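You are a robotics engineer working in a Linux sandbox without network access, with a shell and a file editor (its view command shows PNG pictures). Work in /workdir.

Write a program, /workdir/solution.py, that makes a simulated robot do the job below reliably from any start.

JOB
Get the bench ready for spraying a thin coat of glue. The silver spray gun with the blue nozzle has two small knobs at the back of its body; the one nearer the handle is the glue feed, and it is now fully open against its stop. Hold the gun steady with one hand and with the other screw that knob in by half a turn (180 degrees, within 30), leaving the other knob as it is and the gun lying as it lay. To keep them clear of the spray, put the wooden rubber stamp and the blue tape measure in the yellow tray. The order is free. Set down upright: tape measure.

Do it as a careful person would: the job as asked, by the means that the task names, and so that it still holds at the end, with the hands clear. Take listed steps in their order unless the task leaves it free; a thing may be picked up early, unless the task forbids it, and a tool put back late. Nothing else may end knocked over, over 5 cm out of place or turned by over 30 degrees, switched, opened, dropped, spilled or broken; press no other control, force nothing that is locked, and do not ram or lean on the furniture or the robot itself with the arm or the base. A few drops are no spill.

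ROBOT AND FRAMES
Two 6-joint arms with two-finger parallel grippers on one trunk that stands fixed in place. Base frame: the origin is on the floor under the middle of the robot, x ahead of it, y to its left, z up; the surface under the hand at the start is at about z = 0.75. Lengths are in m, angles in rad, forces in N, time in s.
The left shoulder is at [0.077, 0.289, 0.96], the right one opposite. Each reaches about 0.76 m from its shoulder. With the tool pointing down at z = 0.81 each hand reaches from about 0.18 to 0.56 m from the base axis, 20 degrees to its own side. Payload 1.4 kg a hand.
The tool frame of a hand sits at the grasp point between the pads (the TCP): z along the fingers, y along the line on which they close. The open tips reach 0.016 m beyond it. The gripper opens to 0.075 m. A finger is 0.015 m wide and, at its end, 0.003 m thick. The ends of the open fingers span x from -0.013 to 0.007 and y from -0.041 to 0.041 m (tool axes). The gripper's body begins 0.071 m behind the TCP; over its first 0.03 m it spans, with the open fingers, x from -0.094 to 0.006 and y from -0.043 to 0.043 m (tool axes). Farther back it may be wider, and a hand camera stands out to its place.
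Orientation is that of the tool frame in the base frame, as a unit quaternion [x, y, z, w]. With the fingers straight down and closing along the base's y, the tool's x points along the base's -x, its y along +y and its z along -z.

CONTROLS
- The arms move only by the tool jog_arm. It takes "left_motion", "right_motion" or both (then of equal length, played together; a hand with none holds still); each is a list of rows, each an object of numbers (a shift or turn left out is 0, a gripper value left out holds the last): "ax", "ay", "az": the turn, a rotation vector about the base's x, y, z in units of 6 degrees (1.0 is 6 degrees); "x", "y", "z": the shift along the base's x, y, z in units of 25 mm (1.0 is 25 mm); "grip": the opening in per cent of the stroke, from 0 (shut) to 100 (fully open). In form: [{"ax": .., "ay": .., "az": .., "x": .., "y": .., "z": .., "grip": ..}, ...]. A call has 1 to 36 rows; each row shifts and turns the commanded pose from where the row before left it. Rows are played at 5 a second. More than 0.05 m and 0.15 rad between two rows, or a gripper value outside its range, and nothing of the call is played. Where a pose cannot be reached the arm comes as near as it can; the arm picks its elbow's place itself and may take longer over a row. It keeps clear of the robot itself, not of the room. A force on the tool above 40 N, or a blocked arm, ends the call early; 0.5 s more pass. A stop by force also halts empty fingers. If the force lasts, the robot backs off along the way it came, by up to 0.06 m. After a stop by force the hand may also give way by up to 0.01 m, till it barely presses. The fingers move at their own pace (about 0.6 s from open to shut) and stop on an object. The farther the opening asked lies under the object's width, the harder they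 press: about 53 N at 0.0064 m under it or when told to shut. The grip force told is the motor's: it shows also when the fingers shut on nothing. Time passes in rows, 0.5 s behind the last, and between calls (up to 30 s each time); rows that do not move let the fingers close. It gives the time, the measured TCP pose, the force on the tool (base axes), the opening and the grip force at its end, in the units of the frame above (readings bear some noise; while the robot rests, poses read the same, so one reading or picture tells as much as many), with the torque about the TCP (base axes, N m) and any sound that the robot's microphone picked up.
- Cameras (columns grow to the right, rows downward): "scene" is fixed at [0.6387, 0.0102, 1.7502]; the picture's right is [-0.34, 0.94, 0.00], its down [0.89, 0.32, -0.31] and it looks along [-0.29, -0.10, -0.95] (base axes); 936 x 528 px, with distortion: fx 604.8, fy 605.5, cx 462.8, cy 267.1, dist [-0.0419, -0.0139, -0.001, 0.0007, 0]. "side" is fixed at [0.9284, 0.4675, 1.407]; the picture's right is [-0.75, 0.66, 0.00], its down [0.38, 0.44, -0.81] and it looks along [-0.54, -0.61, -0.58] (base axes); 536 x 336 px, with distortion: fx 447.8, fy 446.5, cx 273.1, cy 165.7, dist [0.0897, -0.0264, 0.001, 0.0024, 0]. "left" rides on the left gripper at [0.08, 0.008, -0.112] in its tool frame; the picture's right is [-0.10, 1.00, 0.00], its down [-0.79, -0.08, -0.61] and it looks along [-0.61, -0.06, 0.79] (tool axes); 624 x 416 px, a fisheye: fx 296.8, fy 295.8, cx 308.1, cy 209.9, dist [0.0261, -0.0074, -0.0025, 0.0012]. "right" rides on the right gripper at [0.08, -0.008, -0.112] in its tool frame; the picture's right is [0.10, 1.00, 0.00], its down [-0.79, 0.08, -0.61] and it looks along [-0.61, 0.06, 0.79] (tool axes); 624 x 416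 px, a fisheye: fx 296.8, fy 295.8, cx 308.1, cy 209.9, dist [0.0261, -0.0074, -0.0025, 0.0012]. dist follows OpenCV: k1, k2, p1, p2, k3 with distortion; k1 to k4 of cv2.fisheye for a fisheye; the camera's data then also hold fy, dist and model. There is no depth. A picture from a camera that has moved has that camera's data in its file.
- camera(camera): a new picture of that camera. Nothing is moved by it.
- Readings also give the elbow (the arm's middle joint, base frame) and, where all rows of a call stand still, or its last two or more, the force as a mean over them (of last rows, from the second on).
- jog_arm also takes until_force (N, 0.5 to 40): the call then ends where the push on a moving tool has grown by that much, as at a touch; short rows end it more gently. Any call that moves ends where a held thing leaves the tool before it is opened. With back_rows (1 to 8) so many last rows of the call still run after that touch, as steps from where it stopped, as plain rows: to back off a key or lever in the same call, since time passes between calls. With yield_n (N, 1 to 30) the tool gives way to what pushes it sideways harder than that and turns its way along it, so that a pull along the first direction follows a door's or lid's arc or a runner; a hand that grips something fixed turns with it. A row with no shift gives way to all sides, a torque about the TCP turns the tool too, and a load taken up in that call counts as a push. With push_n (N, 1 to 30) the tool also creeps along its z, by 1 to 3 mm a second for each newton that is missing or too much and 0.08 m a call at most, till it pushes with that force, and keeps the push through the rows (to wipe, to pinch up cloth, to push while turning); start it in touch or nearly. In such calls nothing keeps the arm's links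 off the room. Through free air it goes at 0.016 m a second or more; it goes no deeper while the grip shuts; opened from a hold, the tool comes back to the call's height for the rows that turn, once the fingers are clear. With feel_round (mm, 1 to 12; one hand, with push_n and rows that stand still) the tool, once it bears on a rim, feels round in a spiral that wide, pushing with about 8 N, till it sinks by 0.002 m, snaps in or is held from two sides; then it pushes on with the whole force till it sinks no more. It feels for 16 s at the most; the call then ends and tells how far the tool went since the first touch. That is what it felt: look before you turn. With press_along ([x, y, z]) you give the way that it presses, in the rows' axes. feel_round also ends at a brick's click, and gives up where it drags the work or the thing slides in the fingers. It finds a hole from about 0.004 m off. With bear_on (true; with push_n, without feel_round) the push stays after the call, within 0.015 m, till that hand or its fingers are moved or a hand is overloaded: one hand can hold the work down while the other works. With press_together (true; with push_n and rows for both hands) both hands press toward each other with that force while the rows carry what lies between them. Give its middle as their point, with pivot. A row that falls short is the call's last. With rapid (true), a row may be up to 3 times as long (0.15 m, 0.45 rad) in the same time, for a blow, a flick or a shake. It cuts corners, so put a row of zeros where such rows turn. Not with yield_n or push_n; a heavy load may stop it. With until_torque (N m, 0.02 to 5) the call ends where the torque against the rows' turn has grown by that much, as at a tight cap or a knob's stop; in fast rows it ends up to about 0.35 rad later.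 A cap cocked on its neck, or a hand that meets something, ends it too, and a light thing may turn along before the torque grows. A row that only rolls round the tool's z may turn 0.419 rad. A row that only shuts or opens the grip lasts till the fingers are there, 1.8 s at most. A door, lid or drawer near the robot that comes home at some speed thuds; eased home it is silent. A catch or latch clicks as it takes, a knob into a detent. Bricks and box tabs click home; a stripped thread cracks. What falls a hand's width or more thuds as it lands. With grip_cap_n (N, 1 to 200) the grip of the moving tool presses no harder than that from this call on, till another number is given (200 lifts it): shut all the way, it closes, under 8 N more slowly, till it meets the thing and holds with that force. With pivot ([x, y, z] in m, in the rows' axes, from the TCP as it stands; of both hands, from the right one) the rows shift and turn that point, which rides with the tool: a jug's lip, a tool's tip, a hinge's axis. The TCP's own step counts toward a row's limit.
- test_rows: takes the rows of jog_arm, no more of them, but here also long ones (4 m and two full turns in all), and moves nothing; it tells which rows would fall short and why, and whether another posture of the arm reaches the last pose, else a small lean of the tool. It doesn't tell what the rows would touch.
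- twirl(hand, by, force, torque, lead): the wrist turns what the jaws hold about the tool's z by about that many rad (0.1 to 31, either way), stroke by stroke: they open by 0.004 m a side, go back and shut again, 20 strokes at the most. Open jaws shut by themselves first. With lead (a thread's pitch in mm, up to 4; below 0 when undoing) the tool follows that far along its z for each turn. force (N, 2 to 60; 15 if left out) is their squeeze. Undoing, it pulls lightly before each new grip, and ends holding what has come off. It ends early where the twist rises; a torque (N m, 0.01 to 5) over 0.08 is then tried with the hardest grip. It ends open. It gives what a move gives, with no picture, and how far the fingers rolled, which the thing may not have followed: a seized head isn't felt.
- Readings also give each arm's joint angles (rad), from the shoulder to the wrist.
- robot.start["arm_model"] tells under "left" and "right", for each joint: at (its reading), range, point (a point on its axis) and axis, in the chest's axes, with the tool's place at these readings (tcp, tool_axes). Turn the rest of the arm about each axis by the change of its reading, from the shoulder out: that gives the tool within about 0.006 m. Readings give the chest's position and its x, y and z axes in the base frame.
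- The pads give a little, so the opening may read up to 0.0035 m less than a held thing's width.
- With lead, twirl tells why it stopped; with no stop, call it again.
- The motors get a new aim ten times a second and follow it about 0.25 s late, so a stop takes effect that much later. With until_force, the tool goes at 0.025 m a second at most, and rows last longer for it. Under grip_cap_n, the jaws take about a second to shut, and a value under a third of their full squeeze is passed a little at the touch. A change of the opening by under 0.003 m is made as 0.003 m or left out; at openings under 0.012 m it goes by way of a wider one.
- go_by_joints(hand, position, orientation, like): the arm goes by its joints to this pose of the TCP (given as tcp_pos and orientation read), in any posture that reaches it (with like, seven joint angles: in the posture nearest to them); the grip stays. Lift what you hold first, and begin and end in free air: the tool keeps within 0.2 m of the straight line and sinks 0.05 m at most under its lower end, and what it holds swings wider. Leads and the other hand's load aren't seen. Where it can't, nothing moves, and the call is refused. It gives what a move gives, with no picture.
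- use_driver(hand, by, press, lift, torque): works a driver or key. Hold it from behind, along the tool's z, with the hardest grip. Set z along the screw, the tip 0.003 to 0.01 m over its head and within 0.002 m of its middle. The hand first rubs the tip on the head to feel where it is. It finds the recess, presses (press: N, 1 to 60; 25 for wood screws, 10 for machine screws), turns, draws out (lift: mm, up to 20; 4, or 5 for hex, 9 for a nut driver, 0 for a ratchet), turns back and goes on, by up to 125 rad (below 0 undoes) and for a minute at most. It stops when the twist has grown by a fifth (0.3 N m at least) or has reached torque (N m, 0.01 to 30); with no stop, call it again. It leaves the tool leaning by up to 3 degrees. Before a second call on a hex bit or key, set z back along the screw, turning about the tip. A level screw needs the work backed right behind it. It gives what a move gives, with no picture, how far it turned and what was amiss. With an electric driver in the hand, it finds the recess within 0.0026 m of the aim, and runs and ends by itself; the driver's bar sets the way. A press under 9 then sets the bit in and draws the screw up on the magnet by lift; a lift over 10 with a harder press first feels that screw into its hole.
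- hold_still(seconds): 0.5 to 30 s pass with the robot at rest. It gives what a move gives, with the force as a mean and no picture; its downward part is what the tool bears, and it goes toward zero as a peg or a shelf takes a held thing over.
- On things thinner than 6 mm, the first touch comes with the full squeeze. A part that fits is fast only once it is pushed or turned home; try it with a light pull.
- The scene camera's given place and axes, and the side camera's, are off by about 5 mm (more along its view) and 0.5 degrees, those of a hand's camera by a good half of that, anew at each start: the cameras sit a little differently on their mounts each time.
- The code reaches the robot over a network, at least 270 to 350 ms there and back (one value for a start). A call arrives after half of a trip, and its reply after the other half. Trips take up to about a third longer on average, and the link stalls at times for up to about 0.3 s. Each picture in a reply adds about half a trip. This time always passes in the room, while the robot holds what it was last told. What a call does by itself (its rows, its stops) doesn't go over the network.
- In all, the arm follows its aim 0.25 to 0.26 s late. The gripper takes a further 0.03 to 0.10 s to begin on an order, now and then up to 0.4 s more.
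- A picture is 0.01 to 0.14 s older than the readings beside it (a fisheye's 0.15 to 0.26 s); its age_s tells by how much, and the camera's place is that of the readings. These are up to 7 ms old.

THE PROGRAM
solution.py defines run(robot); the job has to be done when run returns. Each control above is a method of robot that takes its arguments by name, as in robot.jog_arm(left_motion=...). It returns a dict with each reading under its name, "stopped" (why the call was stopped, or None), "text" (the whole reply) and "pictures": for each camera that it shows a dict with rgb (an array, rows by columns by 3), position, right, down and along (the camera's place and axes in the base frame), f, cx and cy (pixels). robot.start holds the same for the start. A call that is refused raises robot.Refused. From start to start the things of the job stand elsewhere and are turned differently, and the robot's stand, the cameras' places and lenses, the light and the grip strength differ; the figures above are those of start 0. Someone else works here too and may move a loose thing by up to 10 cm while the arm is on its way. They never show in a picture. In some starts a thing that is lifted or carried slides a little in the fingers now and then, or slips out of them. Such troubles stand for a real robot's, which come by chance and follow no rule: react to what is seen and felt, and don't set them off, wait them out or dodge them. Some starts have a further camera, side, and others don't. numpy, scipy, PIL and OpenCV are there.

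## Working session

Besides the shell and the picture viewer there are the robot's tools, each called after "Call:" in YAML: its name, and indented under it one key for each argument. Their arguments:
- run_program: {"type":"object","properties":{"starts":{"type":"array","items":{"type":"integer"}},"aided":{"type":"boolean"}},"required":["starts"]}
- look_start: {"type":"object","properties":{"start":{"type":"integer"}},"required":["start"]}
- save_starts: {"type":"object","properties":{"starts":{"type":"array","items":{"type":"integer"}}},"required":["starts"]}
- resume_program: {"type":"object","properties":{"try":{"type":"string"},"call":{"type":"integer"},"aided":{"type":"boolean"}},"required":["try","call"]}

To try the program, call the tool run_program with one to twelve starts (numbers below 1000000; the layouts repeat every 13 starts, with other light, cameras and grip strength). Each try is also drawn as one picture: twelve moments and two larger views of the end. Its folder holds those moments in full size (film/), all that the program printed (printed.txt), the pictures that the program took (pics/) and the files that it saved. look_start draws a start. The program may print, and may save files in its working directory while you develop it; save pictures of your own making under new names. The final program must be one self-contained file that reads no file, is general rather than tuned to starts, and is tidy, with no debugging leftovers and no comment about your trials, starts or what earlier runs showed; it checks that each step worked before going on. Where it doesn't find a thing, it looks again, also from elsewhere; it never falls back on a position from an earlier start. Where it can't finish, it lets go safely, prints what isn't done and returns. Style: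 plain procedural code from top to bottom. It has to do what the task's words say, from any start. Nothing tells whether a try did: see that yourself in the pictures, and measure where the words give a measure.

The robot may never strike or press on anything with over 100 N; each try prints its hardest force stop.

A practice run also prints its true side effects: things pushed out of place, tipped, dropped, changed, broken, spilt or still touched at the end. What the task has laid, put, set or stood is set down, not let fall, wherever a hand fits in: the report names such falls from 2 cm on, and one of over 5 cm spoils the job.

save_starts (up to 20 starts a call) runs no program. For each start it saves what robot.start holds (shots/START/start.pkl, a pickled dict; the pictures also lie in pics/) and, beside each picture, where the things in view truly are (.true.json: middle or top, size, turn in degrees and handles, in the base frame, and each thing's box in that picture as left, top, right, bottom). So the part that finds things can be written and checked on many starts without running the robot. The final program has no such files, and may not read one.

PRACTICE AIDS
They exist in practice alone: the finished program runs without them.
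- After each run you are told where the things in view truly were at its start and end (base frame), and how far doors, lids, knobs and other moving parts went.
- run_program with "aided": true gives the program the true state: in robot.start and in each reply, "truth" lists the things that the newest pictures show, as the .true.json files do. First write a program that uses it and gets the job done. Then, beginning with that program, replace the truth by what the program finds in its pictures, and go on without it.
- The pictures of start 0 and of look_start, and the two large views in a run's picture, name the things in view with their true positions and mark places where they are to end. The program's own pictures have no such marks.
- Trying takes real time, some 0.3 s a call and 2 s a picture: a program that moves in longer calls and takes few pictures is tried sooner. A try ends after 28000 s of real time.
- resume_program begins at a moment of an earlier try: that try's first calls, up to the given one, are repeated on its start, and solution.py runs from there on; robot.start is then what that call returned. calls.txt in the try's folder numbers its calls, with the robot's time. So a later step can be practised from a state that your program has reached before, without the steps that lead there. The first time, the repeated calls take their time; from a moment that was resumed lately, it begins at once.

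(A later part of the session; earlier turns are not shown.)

View /workdir/v/a.png

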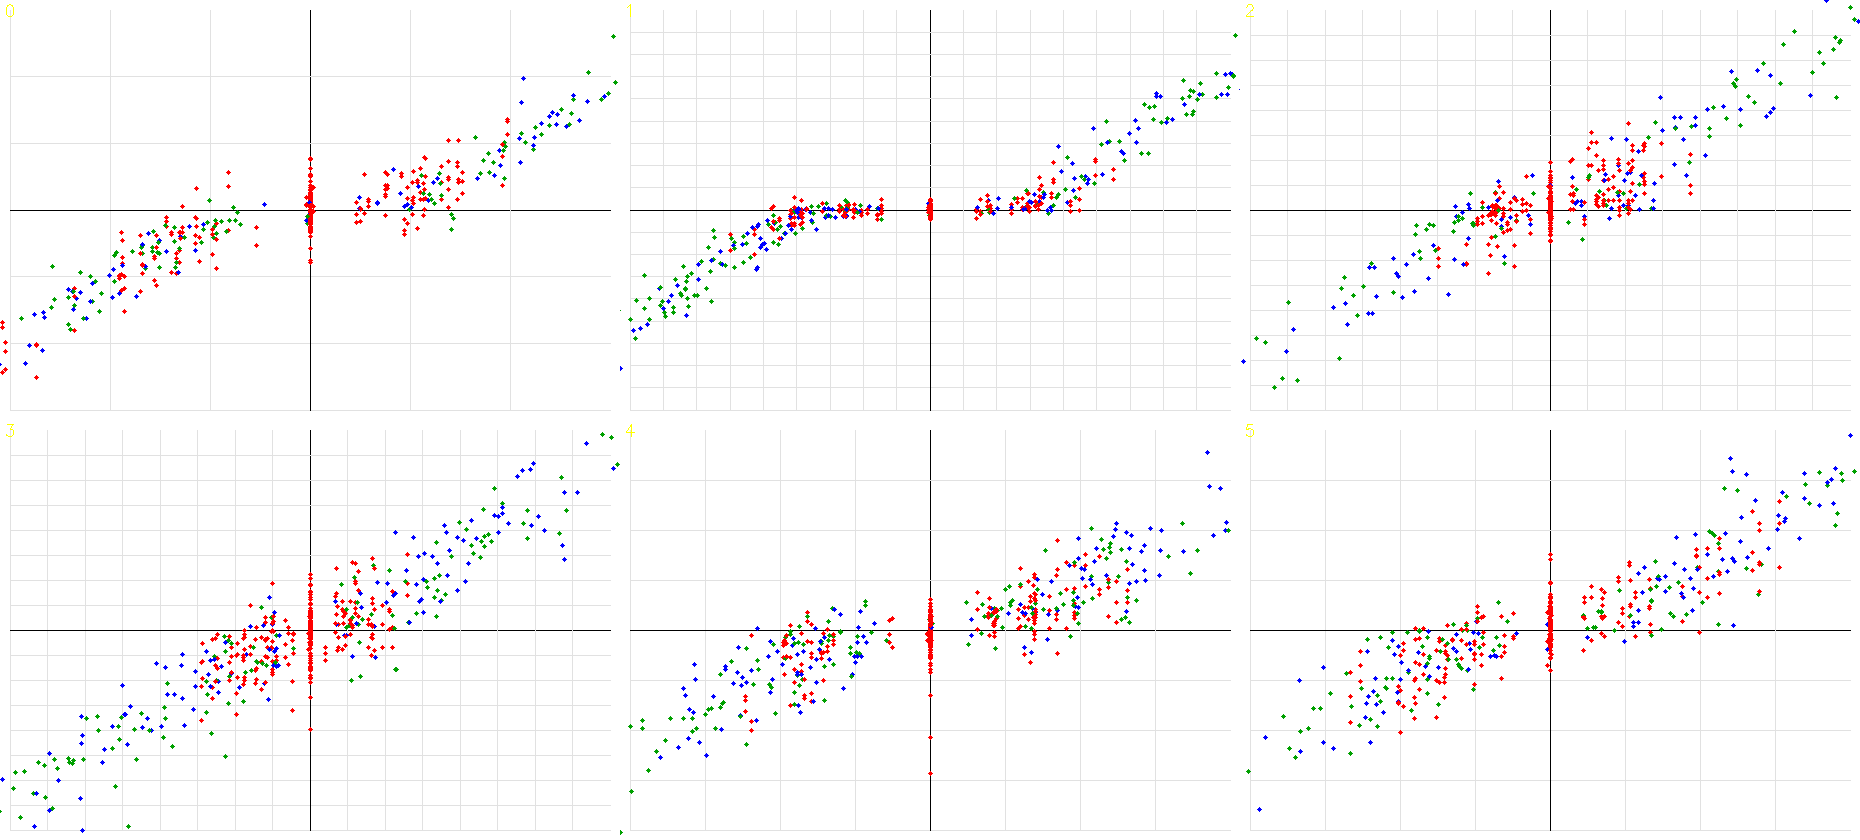

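```bash
cd /workdir && ls && wc -l src/*.py && cat src/a_geom.py src/b_shapes.py
```

```text
F.json
P.json
an1.py
an2.py
dev.py
fit0.py
geo.py
head0.py
kin.py
pics
plot.py
runs
sheet.py
shots
show.py
solution.py
src
start0
t1.py
t2.py
t3.py
t4.py
t5.py
t6.py
truth.py
v
views.pkl
views2.pkl
x1.py
x2.py
x3.py
  123 src/a_geom.py
   84 src/b_shapes.py
  110 src/c_fit.py
  155 src/d_motion.py
  115 src/g_knob.py
  587 total
from types import SimpleNamespace

import cv2
import numpy as np
from scipy.spatial import ConvexHull
from scipy.spatial.transform import Rotation

MM = 0.001
BENCH = 0.75
HANDS = ("left", "right")
X, Y, Z = np.eye(3)


class Unfinished(Exception):
    """A step that cannot be carried through."""


# ---------------------------------------------------------------------- poses
# A pose is a 4 x 4 matrix.

def turn(axis, degrees):
    return Rotation.from_rotvec(np.radians(degrees) * np.asarray(axis)).as_matrix()


def pose(position=(0, 0, 0), rotation=np.eye(3)):
    result = np.eye(4)
    result[:3, :3], result[:3, 3] = rotation, position
    return result


def invert(frame):
    return np.linalg.inv(frame)


def place(frame, points):
    return np.asarray(points) @ frame[:3, :3].T + frame[:3, 3]


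def length(vectors):
    return np.linalg.norm(vectors, axis=-1)


def difference(to, start):
    """The shift and the rotation vector, in base axes, that lead from one pose to another."""
    spin = Rotation.from_matrix(to[:3, :3] @ start[:3, :3].T).as_rotvec()
    return np.r_[to[:3, 3] - start[:3, 3], spin]


def advance(start, step):
    return pose(start[:3, 3] + step[:3], Rotation.from_rotvec(step[3:]).as_matrix() @ start[:3, :3])


def between(start, end, share):
    return advance(start, share * difference(end, start))


def raised(frame, height):
    return pose(height * Z) @ frame


def heading(frame):
    return np.degrees(np.arctan2(frame[1, 0], frame[0, 0]))


def standing(xy, yaw, z=BENCH):
    return pose([xy[0], xy[1], z], turn(Z, yaw))


def tool(position, yaw=0, pitch=0, roll=0):
    """Fingers down, then pitched ahead, rolled to the right and headed along yaw."""
    return pose(position, turn(Z, yaw) @ turn(X, roll) @ turn(Y, 180 - pitch))


# ---------------------------------------------------------------------- pictures

def camera_pose(cam):
    axes = np.stack([cam["right"], cam["down"], cam["along"]], 1)
    return pose(cam["position"], Rotation.from_matrix(axes).as_matrix())


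def project(cam, points):
    offset = np.asarray(points) - cam["position"]
    x, y, z = offset @ cam["right"], offset @ cam["down"], offset @ cam["along"]
    k = cam["dist"]
    if cam["model"] == "fisheye":
        r = np.hypot(x, y) + 1e-12
        angle = np.arctan2(r, z)
        scale = angle * np.polyval([k[3], k[2], k[1], k[0], 1], angle ** 2) / r
        u, v = x * scale, y * scale
    else:
        x, y = np.clip(x / z, -1.3, 1.3), np.clip(y / z, -1.3, 1.3)
        r2 = x * x + y * y
        scale = np.polyval([k[4], k[1], k[0], 1], r2)
        u = x * scale + 2 * k[2] * x * y + k[3] * (r2 + 2 * x * x)
        v = y * scale + 2 * k[3] * x * y + k[2] * (r2 + 2 * y * y)
    return np.stack([cam["f"] * u + cam["cx"], cam["fy"] * v + cam["cy"]], -1)


def sample(image, pixels):
    pixels = pixels.astype(np.float32)
    return cv2.remap(image, pixels[..., 0], pixels[..., 1], cv2.INTER_LINEAR, borderMode=cv2.BORDER_REPLICATE)


def in_view(cam, pixels, margin=3):
    rows, columns = cam["rgb"].shape[:2]
    u, v = pixels[..., 0], pixels[..., 1]
    inside = (u > margin) & (u < columns - 1 - margin) & (v > margin) & (v < rows - 1 - margin)
    if cam["model"] == "fisheye":
        inside &= np.hypot(u - cam["cx"], v - cam["cy"]) < 0.47 * columns
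    return inside


def smooth(cam):
    return cv2.GaussianBlur(cam["rgb"].astype(np.float32), (0, 0), 0.7)


def blueness(cam):
    level = np.log(smooth(cam) + 8)
    return level[..., 2] - level[..., 0]


def darkness(cam):
    return -smooth(cam).max(-1) / 250


# ---------------------------------------------------------------------- shapes
# Measures are in mm. A shape has marks (edges and convex parts whose outlines show
# against the bench in one shade of the picture) and solids (what can hide a mark).

def flat(corners, z):
    return np.array([(x, y, z) for x, y in corners]) * MM


def prism(corners, low, high):
    return np.vstack([flat(corners, low), flat(corners, high)])


def rod(start, end, radius, end_radius=None):
    start, end = np.array(start, float), np.array(end, float)
    axis = (end - start) / length(end - start)
    u = np.cross(axis, Z if abs(axis[2]) < 0.9 else X)
    u /= length(u)
    angles = np.linspace(0, 2 * np.pi, 20, endpoint=False)[:, None]
    ring = np.cos(angles) * u + np.sin(angles) * np.cross(axis, u)
    return np.vstack([start + radius * ring, end + (end_radius or radius) * ring]) * MM


def faces(points, grow=0.0):
    planes = np.unique(ConvexHull(points).equations.round(6), axis=0)
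    return planes - [0, 0, 0, grow]


def edge(points, sign=1):
    return SimpleNamespace(points=points, convex=False, sign=sign)


def part(points, sign=1):
    return SimpleNamespace(points=points, convex=True, sign=sign)


def make_shape(shade, marks, solids=(), step=2.5):
    return SimpleNamespace(shade=shade, marks=marks, solids=[faces(s) for s in solids], step=step * MM)


# A finger: place along the tool's z, thickness there, and x of its far edge.
FINGER = [(16, 2.2, -5.9), (12, 3.2, -9.7), (6, 4.2, -15.2), (0, 5.3, -20.0), (-8, 6.6, -24.9),
          (-16, 8.8, -29.8), (-24, 12.3, -34.7), (-34, 16.5, -41.8), (-45, 21.1, -49.6)]
FINGER_NEAR, FINGER_GAP = 6.5, 0.6


def finger_shape(width):
    half, marks = width / MM / 2, []
    for side in (-1, 1):
        outer = [(FINGER_NEAR, side * (half + thick), z) for z, thick, _ in FINGER[::-1]]
        inner = [(x, side * (half + FINGER_GAP), z) for z, _, x in [(16, 0, FINGER_NEAR)] + FINGER]
        marks.append(edge(np.array(outer + inner) * MM))
    return make_shape(darkness, marks, step=1.5)


def gripper_solids(frame, width):
    """Both fingers and the gripper's body, a little enlarged."""
    half = width / MM / 2
    corners = [(7, 16, 3), (-6, 16, 3), (7, 0, 6), (-21, 0, 6), (7, -60, 27), (-70, -60, 27)]
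    solids = [np.array([(x, side * (half + out * thick), z) for x, z, thick in corners for out in (0, 1)]) * MM
              for side in (-1, 1)]
    solids.append(prism([(10, -45), (10, 45), (-94, 45), (-94, -45)], -100, -60))
    return [faces(place(frame, solid), 3 * MM) for solid in solids]


def gun_shape():
    """The gun on its side: x along the glue knob's axis to the nozzle, y to the hook, z up."""
    body = [(9, -13.4), (9, 30.9), (46.2, 30.9), (67.1, 18.9), (91, 12), (91, -13.4)]
    back = [(10.9, -14.1), (12, -41.9), (-4.4, -80.4), (-16.9, -132)]
    front = [(42.7, -14.8), (36.8, -41.9), (25.1, -80.4), (15.6, -128.5)]
    nozzle = rod((124.8, 0, 0), (135.8, 0, 0), 19)
    marks = [edge(flat([(64, -13.4)] + body[:4], 7.8)), edge(flat(back + front[::-1], 8.1)), part(nozzle),
             part(rod((33.7, 46.5, 0), (57.8, 47.3, 0), 3.2)),
             part(rod((-3.8, -141.8, 0), (-4.7, -149, 0), 7.2), -1),
             part(rod((110, -27.4, 0), (110.7, -39.2, 0), 8.4), -1)]
    solids = [prism(body[:4] + [(67.1, -13.4)], -7.8, 7.8), prism(body[3:] + [(67.1, -13.4)], -7.8, 7.8),
              rod((91, 0, 0), (124.8, 0, 0), 12, 14.5), nozzle,
              rod((-21.3, 0, 0), (-12.5, 0, 0), 9.3), rod((-11.5, 20.7, 0), (-3, 20.7, 0), 9.2)]
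    solids += [prism([back[i], back[i + 1], front[i + 1], front[i]], -8.1, 8.1) for i in range(3)]
    return make_shape(blueness, marks, solids)


GUN = gun_shape()
```

```bash
cd /workdir && cat src/c_fit.py src/d_motion.py
```

```text
# ---------------------------------------------------------------------- fitting a shape to a picture

def hidden(eye, points, solids, slack=0.0):
    ray = points - eye
    result = np.zeros(len(points), bool)
    for planes in solids:
        rate = ray @ planes[:, :3].T
        crossing = -(planes[:, :3] @ eye + planes[:, 3]) / np.where(abs(rate) < 1e-12, 1e-12, rate)
        enter = np.where(rate < 0, crossing, 0).max(1)
        leave = np.minimum(np.where(rate >= 0, crossing, 1).min(1), 1)
        result |= (leave - enter) * length(ray) > slack
    return result


def outline(cam, shape, frame, blockers=()):
    """Points on the visible marks, with the way across the edge in which the shade rises."""
    points, tangents = [], []
    for mark in shape.marks:
        pixels = project(cam, place(frame, mark.points)).astype(np.float32)
        order = np.arange(len(pixels))
        if mark.convex:
            order = cv2.convexHull(pixels, returnPoints=False).ravel()
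            order = np.r_[order, order[0]]
        if cv2.contourArea(pixels[order], oriented=True) * mark.sign < 0:
            order = order[::-1]
        sides = np.diff(mark.points[order], axis=0)
        ends = np.cumsum(length(sides))
        stations = np.arange(shape.step / 2, ends[-1], shape.step)
        side = np.searchsorted(ends, stations)
        tangents.append(sides[side] / length(sides[side])[:, None])
        points.append(mark.points[order[side + 1]] - (ends[side] - stations)[:, None] * tangents[-1])
    points, tangents = np.vstack(points), np.vstack(tangents)
    pixels = project(cam, place(frame, points))
    along = project(cam, place(frame, points + shape.step * tangents)) - pixels
    span = length(along) + 1e-9
    along /= span[:, None]
    facing = ~hidden(place(invert(frame), cam["position"]), points, shape.solids, 2 * MM)
    seen = facing & in_view(cam, pixels) & ~hidden(cam["position"], place(frame, points), blockers)
    return SimpleNamespace(points=points[seen], pixels=pixels[seen], along=along[seen],
                           across=along[seen, ::-1] * [-1, 1], weight=np.minimum(span[seen] / 3, 1),
                           share=span[seen].sum() / span[facing].sum())


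def edge_offsets(image, marks, reach):
    """How far across each point the picture's edge lies, in pixels, and how strong it is."""
    steps = np.arange(-reach - 1, reach + 1.01, 0.5)
    lines = marks.pixels[:, None] + steps[:, None] * marks.across[:, None]
    profile = np.mean([sample(image, lines + k * marks.along[:, None]) for k in (-1.5, 0, 1.5)], 0)
    rise, steps = profile[:, 4:] - profile[:, :-4], steps[2:-2]
    best = (np.maximum(rise, 0) * np.exp(-(steps / reach) ** 2)).argmax(1)
    strength = rise[np.arange(len(best)), best]
    peak = np.maximum(rise - strength[:, None] / 2, 0) * (abs(steps - steps[best, None]) <= 1.5)
    return (peak * steps).sum(1) / (peak.sum(1) + 1e-9), strength


def refine(cam, shape, frame, spread, blockers=(), reaches=(10, 7, 5, 4, 3, 3), prior=None):
    """Pulls the pose onto the picture's edges; spread says how far it may stray from prior."""
    image = shape.shade(cam)
    prior = frame if prior is None else prior
    stiffness = np.diag(1 / np.square(spread))
    for reach in reaches:
        marks = outline(cam, shape, frame, blockers)
        if len(marks.points) < 12:
            return SimpleNamespace(frame=frame, support=0.0, share=0.0)
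        offset, strength = edge_offsets(image, marks, reach)
        moved = [project(cam, place(advance(frame, 1e-5 * way), marks.points)) for way in np.eye(6)]
        slope = np.stack([((m - marks.pixels) * marks.across).sum(1) / 1e-5 for m in moved], 1)
        trust = np.clip(strength / 0.12, 0, 1) ** 2 * marks.weight
        step = np.zeros(6)
        for scale in (reach / 2, reach / 3, reach / 4, reach / 4):
            weight = trust / (1 + ((offset - slope @ step) / scale) ** 2) ** 2 / (reach / 3) ** 2
            step = np.linalg.solve(slope.T @ (slope * weight[:, None]) + stiffness,
                                   slope.T @ (weight * offset) - stiffness @ difference(frame, prior))
        frame = advance(frame, step)
    support = trust[abs(offset - slope @ step) < 1.2].sum() / marks.weight.sum()
    return SimpleNamespace(frame=frame, support=support, share=marks.share)


def about_eye(cam, frame, axis, degrees):
    return pose(cam["position"], turn(axis, degrees)) @ pose(-cam["position"]) @ frame


def variants(cam, frame, rolls=(-6, -3, 0, 3, 6), depths=(-0.1, -0.05, 0, 0.05, 0.1)):
    """The pose turned about the line of sight and shifted along it."""
    ray = frame[:3, 3] - cam["position"]
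    return [pose(depth * ray) @ about_eye(cam, frame, ray / length(ray), roll) for roll in rolls for depth in depths]


def match(cam, shape, frames, span, blockers=(), blur=2.0):
    """Slides each of the poses across the picture, by up to span pixels; gives the best and its score."""
    rise_v, rise_u = np.gradient(cv2.GaussianBlur(shape.shade(cam), (0, 0), blur))
    rise = np.dstack([rise_u, rise_v])
    rise /= length(rise)[..., None] + 0.02
    shifts = np.mgrid[-span:span + 1:blur, -span:span + 1:blur].reshape(2, -1).T
    best_score, best, shift = -1.0, frames[0], np.zeros(2)
    for frame in frames:
        marks = outline(cam, shape, frame, blockers)
        if len(marks.points) < 12:
            continue
        pixels = marks.pixels + shifts[:, None]
        agreement = (sample(rise, pixels) * marks.across).sum(-1) * in_view(cam, pixels)
        scores = agreement @ marks.weight / marks.weight.sum()
        if scores.max() > best_score:
            best_score, best, shift = scores.max(), frame, shifts[scores.argmax()]
    axes = np.stack([cam["down"], cam["right"]])
    origin = project(cam, best[:3, 3])
    rates = np.stack([project(cam, about_eye(cam, best, axis, 1)[:3, 3]) - origin for axis in axes], 1)
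    return about_eye(cam, best, np.linalg.solve(rates, shift) @ axes, 1), best_score


# ---------------------------------------------------------------------- the arms

JOINTS = [0, 1, 3, 4, 5, 6]
FRICTION = np.array([3, 12, 4, 3, 4, 3]) * 0.001  # how far each joint trails its command, in rad


def make_rig(robot):
    rig = SimpleNamespace(robot=robot, reading=robot.start, arms={})
    chest = pose(robot.start["chest position"], np.array(robot.start["chest axes"]).T)
    for hand in HANDS:
        model = robot.start["arm_model"][hand]
        axes, points, at, limits = (np.array(model[key])[JOINTS] for key in ("axis", "point", "at", "range"))
        rig.arms[hand] = SimpleNamespace(
            chest=chest, axes=axes / length(axes)[:, None], points=points, at=at, limits=limits,
            tool=pose(model["tcp"], Rotation.from_matrix(np.array(model["tool_axes"]).T).as_matrix()),
            command=tcp(rig, hand), sag=np.zeros(6), fingers=np.eye(4),
            mount=invert(camera_pose(robot.start["pictures"][hand])) @ tcp(rig, hand))
    return rig


def tcp(rig, hand):
    return pose(rig.reading[hand + "_tcp_pos"], Rotation.from_quat(rig.reading[hand + "_orientation"]).as_matrix())


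def opening(rig, hand):
    return rig.reading[hand + "_grip_width"]


def forward(arm, angles):
    """The tool's pose at these joint angles, and how each joint moves it."""
    frame, axes, points = arm.chest, [], []
    for axis, point, angle in zip(arm.axes, arm.points, angles - arm.at):
        axes.append(frame[:3, :3] @ axis)
        points.append(place(frame, point))
        rotation = turn(axis, np.degrees(angle))
        frame = frame @ pose(point - rotation @ point, rotation)
    frame = frame @ arm.tool
    return frame, np.c_[np.cross(axes, frame[:3, 3] - points), axes].T


def inverse(arm, target, angles):
    """Joint angles for a pose, from a posture near it; None where it is out of reach."""
    for _ in range(30):
        frame, rates = forward(arm, angles)
        error = difference(target, frame)
        if length(error) < 2e-5:
            return angles
        step = np.linalg.solve(rates.T @ rates + 1e-5 * np.eye(6), rates.T @ error)
        step *= min(1, 0.4 / abs(step).max())
        angles = np.clip(angles + step, arm.limits[:, 0] + 0.015, arm.limits[:, 1] - 0.015)
    return None


def posture(rig, hand):
    read = np.array(rig.reading[hand + "_joint angles"])[JOINTS]
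    exact = inverse(rig.arms[hand], tcp(rig, hand), read)
    return read if exact is None else exact


def reachable(rig, hand, target):
    return inverse(rig.arms[hand], target, rig.arms[hand].at) is not None


def drive(rig, hand, goals, grip=None, **options):
    """Leads the joints through the goals, one a row, making up for friction and learning their sag."""
    arm = rig.arms[hand]
    last, aims = posture(rig, hand), []
    for goal in goals:
        aims.append(goal + arm.sag + FRICTION * np.sign(goal - last) * (abs(goal - last) > 2e-4))
        last = goal
    rows = []
    for aim in aims + [aims[-1], aims[-1], last + arm.sag]:
        command = forward(arm, aim)[0]
        step = difference(command, arm.command)
        parts = int(max(length(step[:3]) / 0.048, length(step[3:]) / 0.145)) + 1
        row = np.r_[step[:3] / 0.025, np.degrees(step[3:]) / 6] / parts
        rows += [dict(zip(("x", "y", "z", "ax", "ay", "az"), row.tolist())) for _ in range(parts)]
        arm.command = command
    if grip is not None:
        rows[0]["grip"] = percent(grip)
    for first in range(0, len(rows), 36):
        rig.reading = rig.robot.jog_arm(**{hand + "_motion": rows[first:first + 36]}, **options)
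        if rig.reading["stopped"]:
            arm.command = tcp(rig, hand)
            return False
    arm.sag = np.clip(arm.sag + 0.5 * (last - posture(rig, hand)), -0.025, 0.025)
    return True


def percent(width):
    return float(np.clip(width / 0.075 * 100, 0, 100))


def follow(rig, hand, path, count, grip=None, **options):
    """Runs along path(0..1) in about count rows, easing in and out."""
    goals, angles = [], posture(rig, hand)
    for share in (1 - np.cos(np.pi * np.arange(1, count + 1) / count)) / 2:
        angles = inverse(rig.arms[hand], path(share), angles)
        if angles is None:
            raise Unfinished(f"the {hand} hand cannot reach where it has to go")
        goals.append(angles)
    return drive(rig, hand, goals, grip, **options)


def move(rig, hand, target, grip=None, speed=0.1, **options):
    """A straight move; speed is in m/s."""
    start = tcp(rig, hand)
    step = difference(target, start)
    seconds = max(length(step[:3]), 0.3 * length(step[3:])) / speed
    return follow(rig, hand, lambda share: between(start, target, share), int(5 * seconds) + 2, grip, **options)


def settle(rig, hand, target, tolerance=0.7 * MM, tries=4):
    """Nudges the joints until the reading agrees with the target."""
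    arm = rig.arms[hand]
    weights = np.array([1, 1, 1, 0.04, 0.04, 0.04])
    reluctance = np.diag(np.square([0.02, 0.08, 0.04, 0.02, 0.02, 0.01]))
    for _ in range(tries):
        error = difference(target, tcp(rig, hand)) * weights
        if length(error[:3]) < tolerance and length(error[3:]) < 2 * tolerance:
            return True
        angles = posture(rig, hand)
        rates = forward(arm, angles)[1] * weights[:, None]
        step = np.linalg.solve(rates.T @ rates + reluctance, rates.T @ error)
        step[abs(step) * length(rates.T) < tolerance / 3] = 0
        if not drive(rig, hand, [angles + step / 2, angles + step]):
            break
    return False


def set_grip(rig, hand, width, force=200):
    rows = [{"grip": percent(width)}, {}, {}]
    rig.reading = rig.robot.jog_arm(**{hand + "_motion": rows}, grip_cap_n=force)
    return opening(rig, hand)


def look(rig, camera):
    return rig.robot.camera(camera=camera)["pictures"][camera]


def fingers_pose(rig, hand, cam):
    """Where the fingers are in the frame of the hand camera's data."""
    return camera_pose(cam) @ rig.arms[hand].mount @ rig.arms[hand].fingers


def calibrate(rig, hand, cam):
    """Finds how the hand's camera sits against the open fingers."""
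    nominal = camera_pose(cam) @ rig.arms[hand].mount
    found = refine(cam, finger_shape(opening(rig, hand)), nominal, [3 * MM] * 3 + [1e-4] * 3,
                   reaches=(16, 12, 10, 8, 6, 4, 3, 3, 3))
    if found.support > 0.6:
        rig.arms[hand].fingers = invert(nominal) @ found.frame
    return found.support > 0.6
```

```bash
cd /workdir && cat src/g_knob.py x3.py dev.py show.py truth.py sheet.py
```

```text
# ---------------------------------------------------------------------- the glue knob
# The knob lies too near the bench to be taken end on. The right hand takes it from above with
# the corners of its fingertips, behind the other knob, and rolls about the knob's axis in short
# strokes, while the left hand holds the gun by its hook. Poses here are in the gun's frame.

HALF_TURN = 180
SWING = 15
KNOB_WIDTH = (14 * MM, 19 * MM)
KNOB_OPENING = 24 * MM
TIP_CORNER = np.array([-5.9, 0, 16]) * MM


def knob_grasp(roll, back=0, up=0):
    corner = np.array([-16.8 - back, 0, 2.8 + up]) * MM
    return pose(rotation=turn(X, roll)) @ tool(corner, pitch=24) @ pose(-TIP_CORNER)


def hook_grasp(back=0):
    return tool(np.array([45, 47.5, 0.7]) * MM, pitch=4, roll=-50) @ pose(np.array([3, 0, -11 - back]) * MM)


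def sight_gun(rig, hand, gun, span=24):
    """The gun as this hand's camera places it, and the pose of the fingers on the gun."""
    for _ in range(2):
        cam = look(rig, hand)
        fingers = fingers_pose(rig, hand, cam)
        blockers = gripper_solids(fingers, opening(rig, hand))
        if hand == "right":
            blockers += gripper_solids(gun @ hook_grasp(), opening(rig, "left"))
        if span > 30:
            start, _ = match(cam, GUN, variants(cam, gun), span, blockers)
            fits = [refine(cam, GUN, start, [12 * MM] * 3 + [0.06] * 3, blockers)]
        else:
            start, _ = match(cam, GUN, [gun], span, blockers)
            fits = [refine(cam, GUN, frame, [5 * MM] * 3 + [0.015] * 3, blockers, prior=gun) for frame in (gun, start)]
        found = max(fits, key=lambda fit: fit.support)
        if found.support > 0.38:
            return found.frame, invert(found.frame) @ fingers
        span = 70
    raise Unfinished(f"the {hand} hand's camera has lost the gun")


def on_gun(rig, hand, gun, grasp):
    """The tool pose that puts the fingers at this grasp."""
    return gun @ grasp @ invert(rig.arms[hand].fingers)


def steer(rig, hand, gun, grasp, tolerance, grip=None, speed=0.06, tries=4):
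    """Brings the fingers to a pose on the gun by sight; gives the gun and whether they got there."""
    move(rig, hand, on_gun(rig, hand, gun, grasp), grip, speed)
    for attempt in range(tries):
        if attempt:
            settle(rig, hand, on_gun(rig, hand, gun, grasp), min(tolerance) * MM / 2, tries=2)
        gun, fingers = sight_gun(rig, hand, gun)
        error = place(fingers, TIP_CORNER) - place(grasp, TIP_CORNER)
        if np.all(abs(error) < np.array(tolerance) * MM):
            return gun, True
    return gun, False


def hold_gun(rig, gun):
    """Pinches the gun's hook with the left hand; gives the gun as that hand sees it."""
    move(rig, "left", on_gun(rig, "left", gun, hook_grasp(70)))
    gun, _ = sight_gun(rig, "left", gun, span=50)
    for _ in range(3):
        gun, _ = steer(rig, "left", gun, hook_grasp(14), (3, 2, 2), grip=16 * MM)
        gun, there = steer(rig, "left", gun, hook_grasp(), (4, 3, 2.5), speed=0.03, tries=3)
        if there and 4 * MM < set_grip(rig, "left", 0, 25) < 11 * MM:
            return gun
        set_grip(rig, "left", 16 * MM)
    raise Unfinished("the gun's hook could not be gripped")


def roll_of(fingers):
    return np.degrees(np.arctan2(fingers[2, 1], fingers[1, 1]))


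def stroke(rig, gun, bend, degrees):
    """One grip and turn of the knob. Gives the gun and the angle by which the knob has turned.

    bend is how far the arm's readings stray from the truth over a full swing.
    """
    first = -degrees / 2
    gun, _ = steer(rig, "right", gun, knob_grasp(first, 8, 2), (2.5, 1.5, 1.8))
    gun, there = steer(rig, "right", gun, knob_grasp(first), (2.2, 2.5, 1.8), speed=0.02, tries=3)
    turned = 0.0
    if there and KNOB_WIDTH[0] < set_grip(rig, "right", 0, 20) < KNOB_WIDTH[1]:
        start, before = sight_gun(rig, "right", gun)
        end = advance(start, bend * degrees / (2 * SWING))
        follow(rig, "right", lambda share: on_gun(
            rig, "right", between(start, end, share), pose(rotation=turn(X, share * degrees)) @ before), 10)
        gun, after = sight_gun(rig, "right", end)
        turned = roll_of(after) - roll_of(before)
        if opening(rig, "right") < KNOB_WIDTH[0]:
            turned /= 2
    set_grip(rig, "right", KNOB_OPENING)
    move(rig, "right", on_gun(rig, "right", gun, knob_grasp(first + turned, 8, 2)), speed=0.03)
    return advance(gun, -bend * turned / (2 * SWING)), turned


def turn_knob(rig, gun):
    move(rig, "right", on_gun(rig, "right", gun, knob_grasp(0, 25, 45)))
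    gun, _ = sight_gun(rig, "right", gun, span=50)
    ahead, _ = steer(rig, "right", gun, knob_grasp(SWING, 10, 10), (3, 3, 3), grip=KNOB_OPENING)
    gun, _ = steer(rig, "right", ahead, knob_grasp(-SWING, 10, 10), (3, 3, 3))
    bend = difference(ahead, gun)
    for _ in range(14):
        left = HALF_TURN - rig.turned
        if left < 7:
            return gun
        gun, turned = stroke(rig, gun, bend, min(2 * SWING, left))
        rig.turned += turned
    raise Unfinished("the knob could not be turned all the way")


def run(robot):
    rig = make_rig(robot); rig.turned = 0
    G = pose([0.537, -0.107, 0.765], turn(Z, 21) @ turn(Y, -4))
    move(rig, 'right', tool([0.36, -0.22, 0.93], 10, 15))
    move(rig, 'left', tool([0.45, 0.08, 0.93], 21, 15, -35))
    print(calibrate(rig, 'left', look(rig, 'left')), rig.arms['left'].fingers[:3, 3] * 1000)
    print(calibrate(rig, 'right', look(rig, 'right')), rig.arms['right'].fingers[:3, 3] * 1000)
    gl = hold_gun(rig, G)
    gr = turn_knob(rig, G)
    move(rig, 'right', gr @ knob_grasp(0, 25, 60))
    set_grip(rig, 'left', 0.016)
    move(rig, 'left', gl @ hook_grasp(70))
    print('TURNED', rig.turned)


# ---- development hooks
import pickle as _pk, time as _tm
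np.set_printoptions(precision=1, suppress=True, linewidth=200, formatter={'float': lambda x: '%5.1f' % x})
LOG = []
_look, _refine, _drive, _run = look, refine, drive, run
VERBOSE = False
def look(rig, camera):
    cam = _look(rig, camera); cam['n'] = len(LOG)
    LOG.append(dict(cam=cam, name=camera, reading={k: v for k, v in rig.reading.items() if k != 'pictures'}, fits=[]))
    return cam
def refine(cam, shape, frame, spread, blockers=(), *a, **k):
    r = _refine(cam, shape, frame, spread, blockers, *a, **k)
    if 'n' in cam:
        m = outline(cam, shape, r.frame, blockers)
        LOG[cam['n']]['fits'].append(dict(frame=r.frame, support=r.support, share=r.share, pixels=m.pixels, start=frame, shade=shape.shade.__name__, blockers=blockers))
    return r
def drive(rig, hand, goals, grip=None, **o):
    q0 = posture(rig, hand); ok = _drive(rig, hand, goals, grip, **o)
    odd = [k for k in rig.reading if any(w in k for w in ('reach', 'clear', 'short', 'sound', 'heard'))]
    if VERBOSE or odd or not ok:
        e = difference(forward(rig.arms[hand], goals[-1])[0], tcp(rig, hand))
        print('   t%.0f' % rig.reading['clock'], hand[0], len(goals), 'ask', np.clip((goals[-1] - q0) * 1000, -99, 99), 'short', (goals[-1] - posture(rig, hand)) * 1000, 'mm', e[:3] * 1000, 'F', np.array(rig.reading[hand + '_contact_force']), rig.reading['stopped'] or '', [(k, rig.reading[k]) for k in odd] or '')
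    return ok
def run(robot):
    try: _run(robot)
    finally: _pk.dump(LOG, open('log.pkl', 'wb'))
_set_grip = set_grip
def set_grip(rig, hand, width, force=200):
    w = _set_grip(rig, hand, width, force)
    if width < 0.004: print('  grip', hand, '%.1f mm %.0f N' % (w * 1000, rig.reading[hand + '_grip_force']), rig.reading['stopped'] or '')
    return w
if 'sight_gun' in globals():
    _sight, _stroke = sight_gun, stroke
    def sight_gun(rig, hand, gun, span=24):
        g, f = _sight(rig, hand, gun, span); e = LOG[-1]
        print('  pic', len(LOG) - 1, hand[0], 'sup', [round(float(x['support']), 2) for x in e['fits']], 'moved', difference(g, gun) * 1000, 'corner', place(f, TIP_CORNER) * 1000, 'roll %.1f' % roll_of(f), 'read %.1f' % roll_of(standing((0, 0), -21, 0) @ tcp(rig, hand)), 'w %.1f' % (opening(rig, hand) * 1000), 'F', np.array(rig.reading[hand + '_contact_force']))
        return g, f
    def stroke(rig, gun, bend, degrees):
        g, t = _stroke(rig, gun, bend, degrees); print('STROKE asked %.1f turned %.1f sum %.1f' % (degrees, t, rig.turned + t), 'bend', bend * 1000); return g, t
import sys,pickle,cv2,numpy as np; from sheet import sheet
def over(e,z=1.5,gain=1.5,fits=True,crop=None):
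    im=e['cam']['rgb']; o=np.zeros(2)
    if crop: im=im[crop[1]:crop[3],crop[0]:crop[2]]; o=np.array(crop[:2])
    im=np.ascontiguousarray(np.clip(cv2.resize(im,None,fx=z,fy=z,interpolation=cv2.INTER_CUBIC)*gain,0,255).astype(np.uint8))
    if fits:
        for f in e['fits']:
            for u in f['pixels']-o: cv2.circle(im,tuple(np.round((u+0.5)*z-0.5).astype(int).tolist()),1,(0,255,0) if f['support']>0.45 else (255,0,0),-1)
    return im
if __name__=='__main__':
    L=pickle.load(open(f'runs/{sys.argv[1]}/log.pkl','rb')); ids=eval(sys.argv[2]); kw=eval('dict(%s)'%(sys.argv[4] if len(sys.argv)>4 else ''))
    sheet([over(L[i],**kw) for i in ids],'v/a.png',int(sys.argv[3]),ids)
import json,glob,pickle,sys
def truth(s):
    T={}
    for f in sorted(glob.glob(f'/workdir/shots/{s}/pics/*.true.json')):
        for t in json.load(open(f))['things']: T.setdefault(t['name'],t)
    return T
def start(s): return pickle.load(open(f'/workdir/shots/{s}/start.pkl','rb'))
if __name__=='__main__':
  for s in range(20):
    T=truth(s); d=start(s)
    print(s,list(d['pictures']),d['left_tcp_pos'],d['right_tcp_pos'],d['chest position'], d['pictures']['scene']['position'], d['pictures']['scene']['rgb'].shape)
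    for n in ['glue spray gun','check stamp','tape measure','heel pad tray']:
        t=T.get(n); print('   ',n,t and (t['centre'],t['size'],t['yaw'],t['tilt'],t['foot_top_z']))
    for n in ['glue flow knob','spray width knob']:
        t=T.get(n); print('   ',n,t and (t['centre'],t['handles'],t['axis'],t['pivot'],t['now'],t['shut_open']))
    print('    others',[ (n,t.get('centre')) for n,t in T.items() if n not in ['glue spray gun','check stamp','tape measure','heel pad tray','glue flow knob','spray width knob','spray gun trigger','pad tray']])
import sys,pickle,cv2,numpy as np
def sheet(ims,out,cols=3,labels=None):
    H=max(i.shape[0] for i in ims); W=max(i.shape[1] for i in ims)
    rows=(len(ims)+cols-1)//cols
    S=np.zeros((rows*H,cols*W,3),np.uint8)
    for k,i in enumerate(ims):
        if i.ndim==2: i=np.dstack([i]*3)
        i=np.ascontiguousarray(np.clip(i,0,255).astype(np.uint8)); cv2.putText(i,str(labels[k] if labels else k),(4,16),0,0.55,(255,255,0),1)
        S[k//cols*H:k//cols*H+i.shape[0],k%cols*W:k%cols*W+i.shape[1]]=i
    cv2.imwrite(out,S[...,::-1])
```

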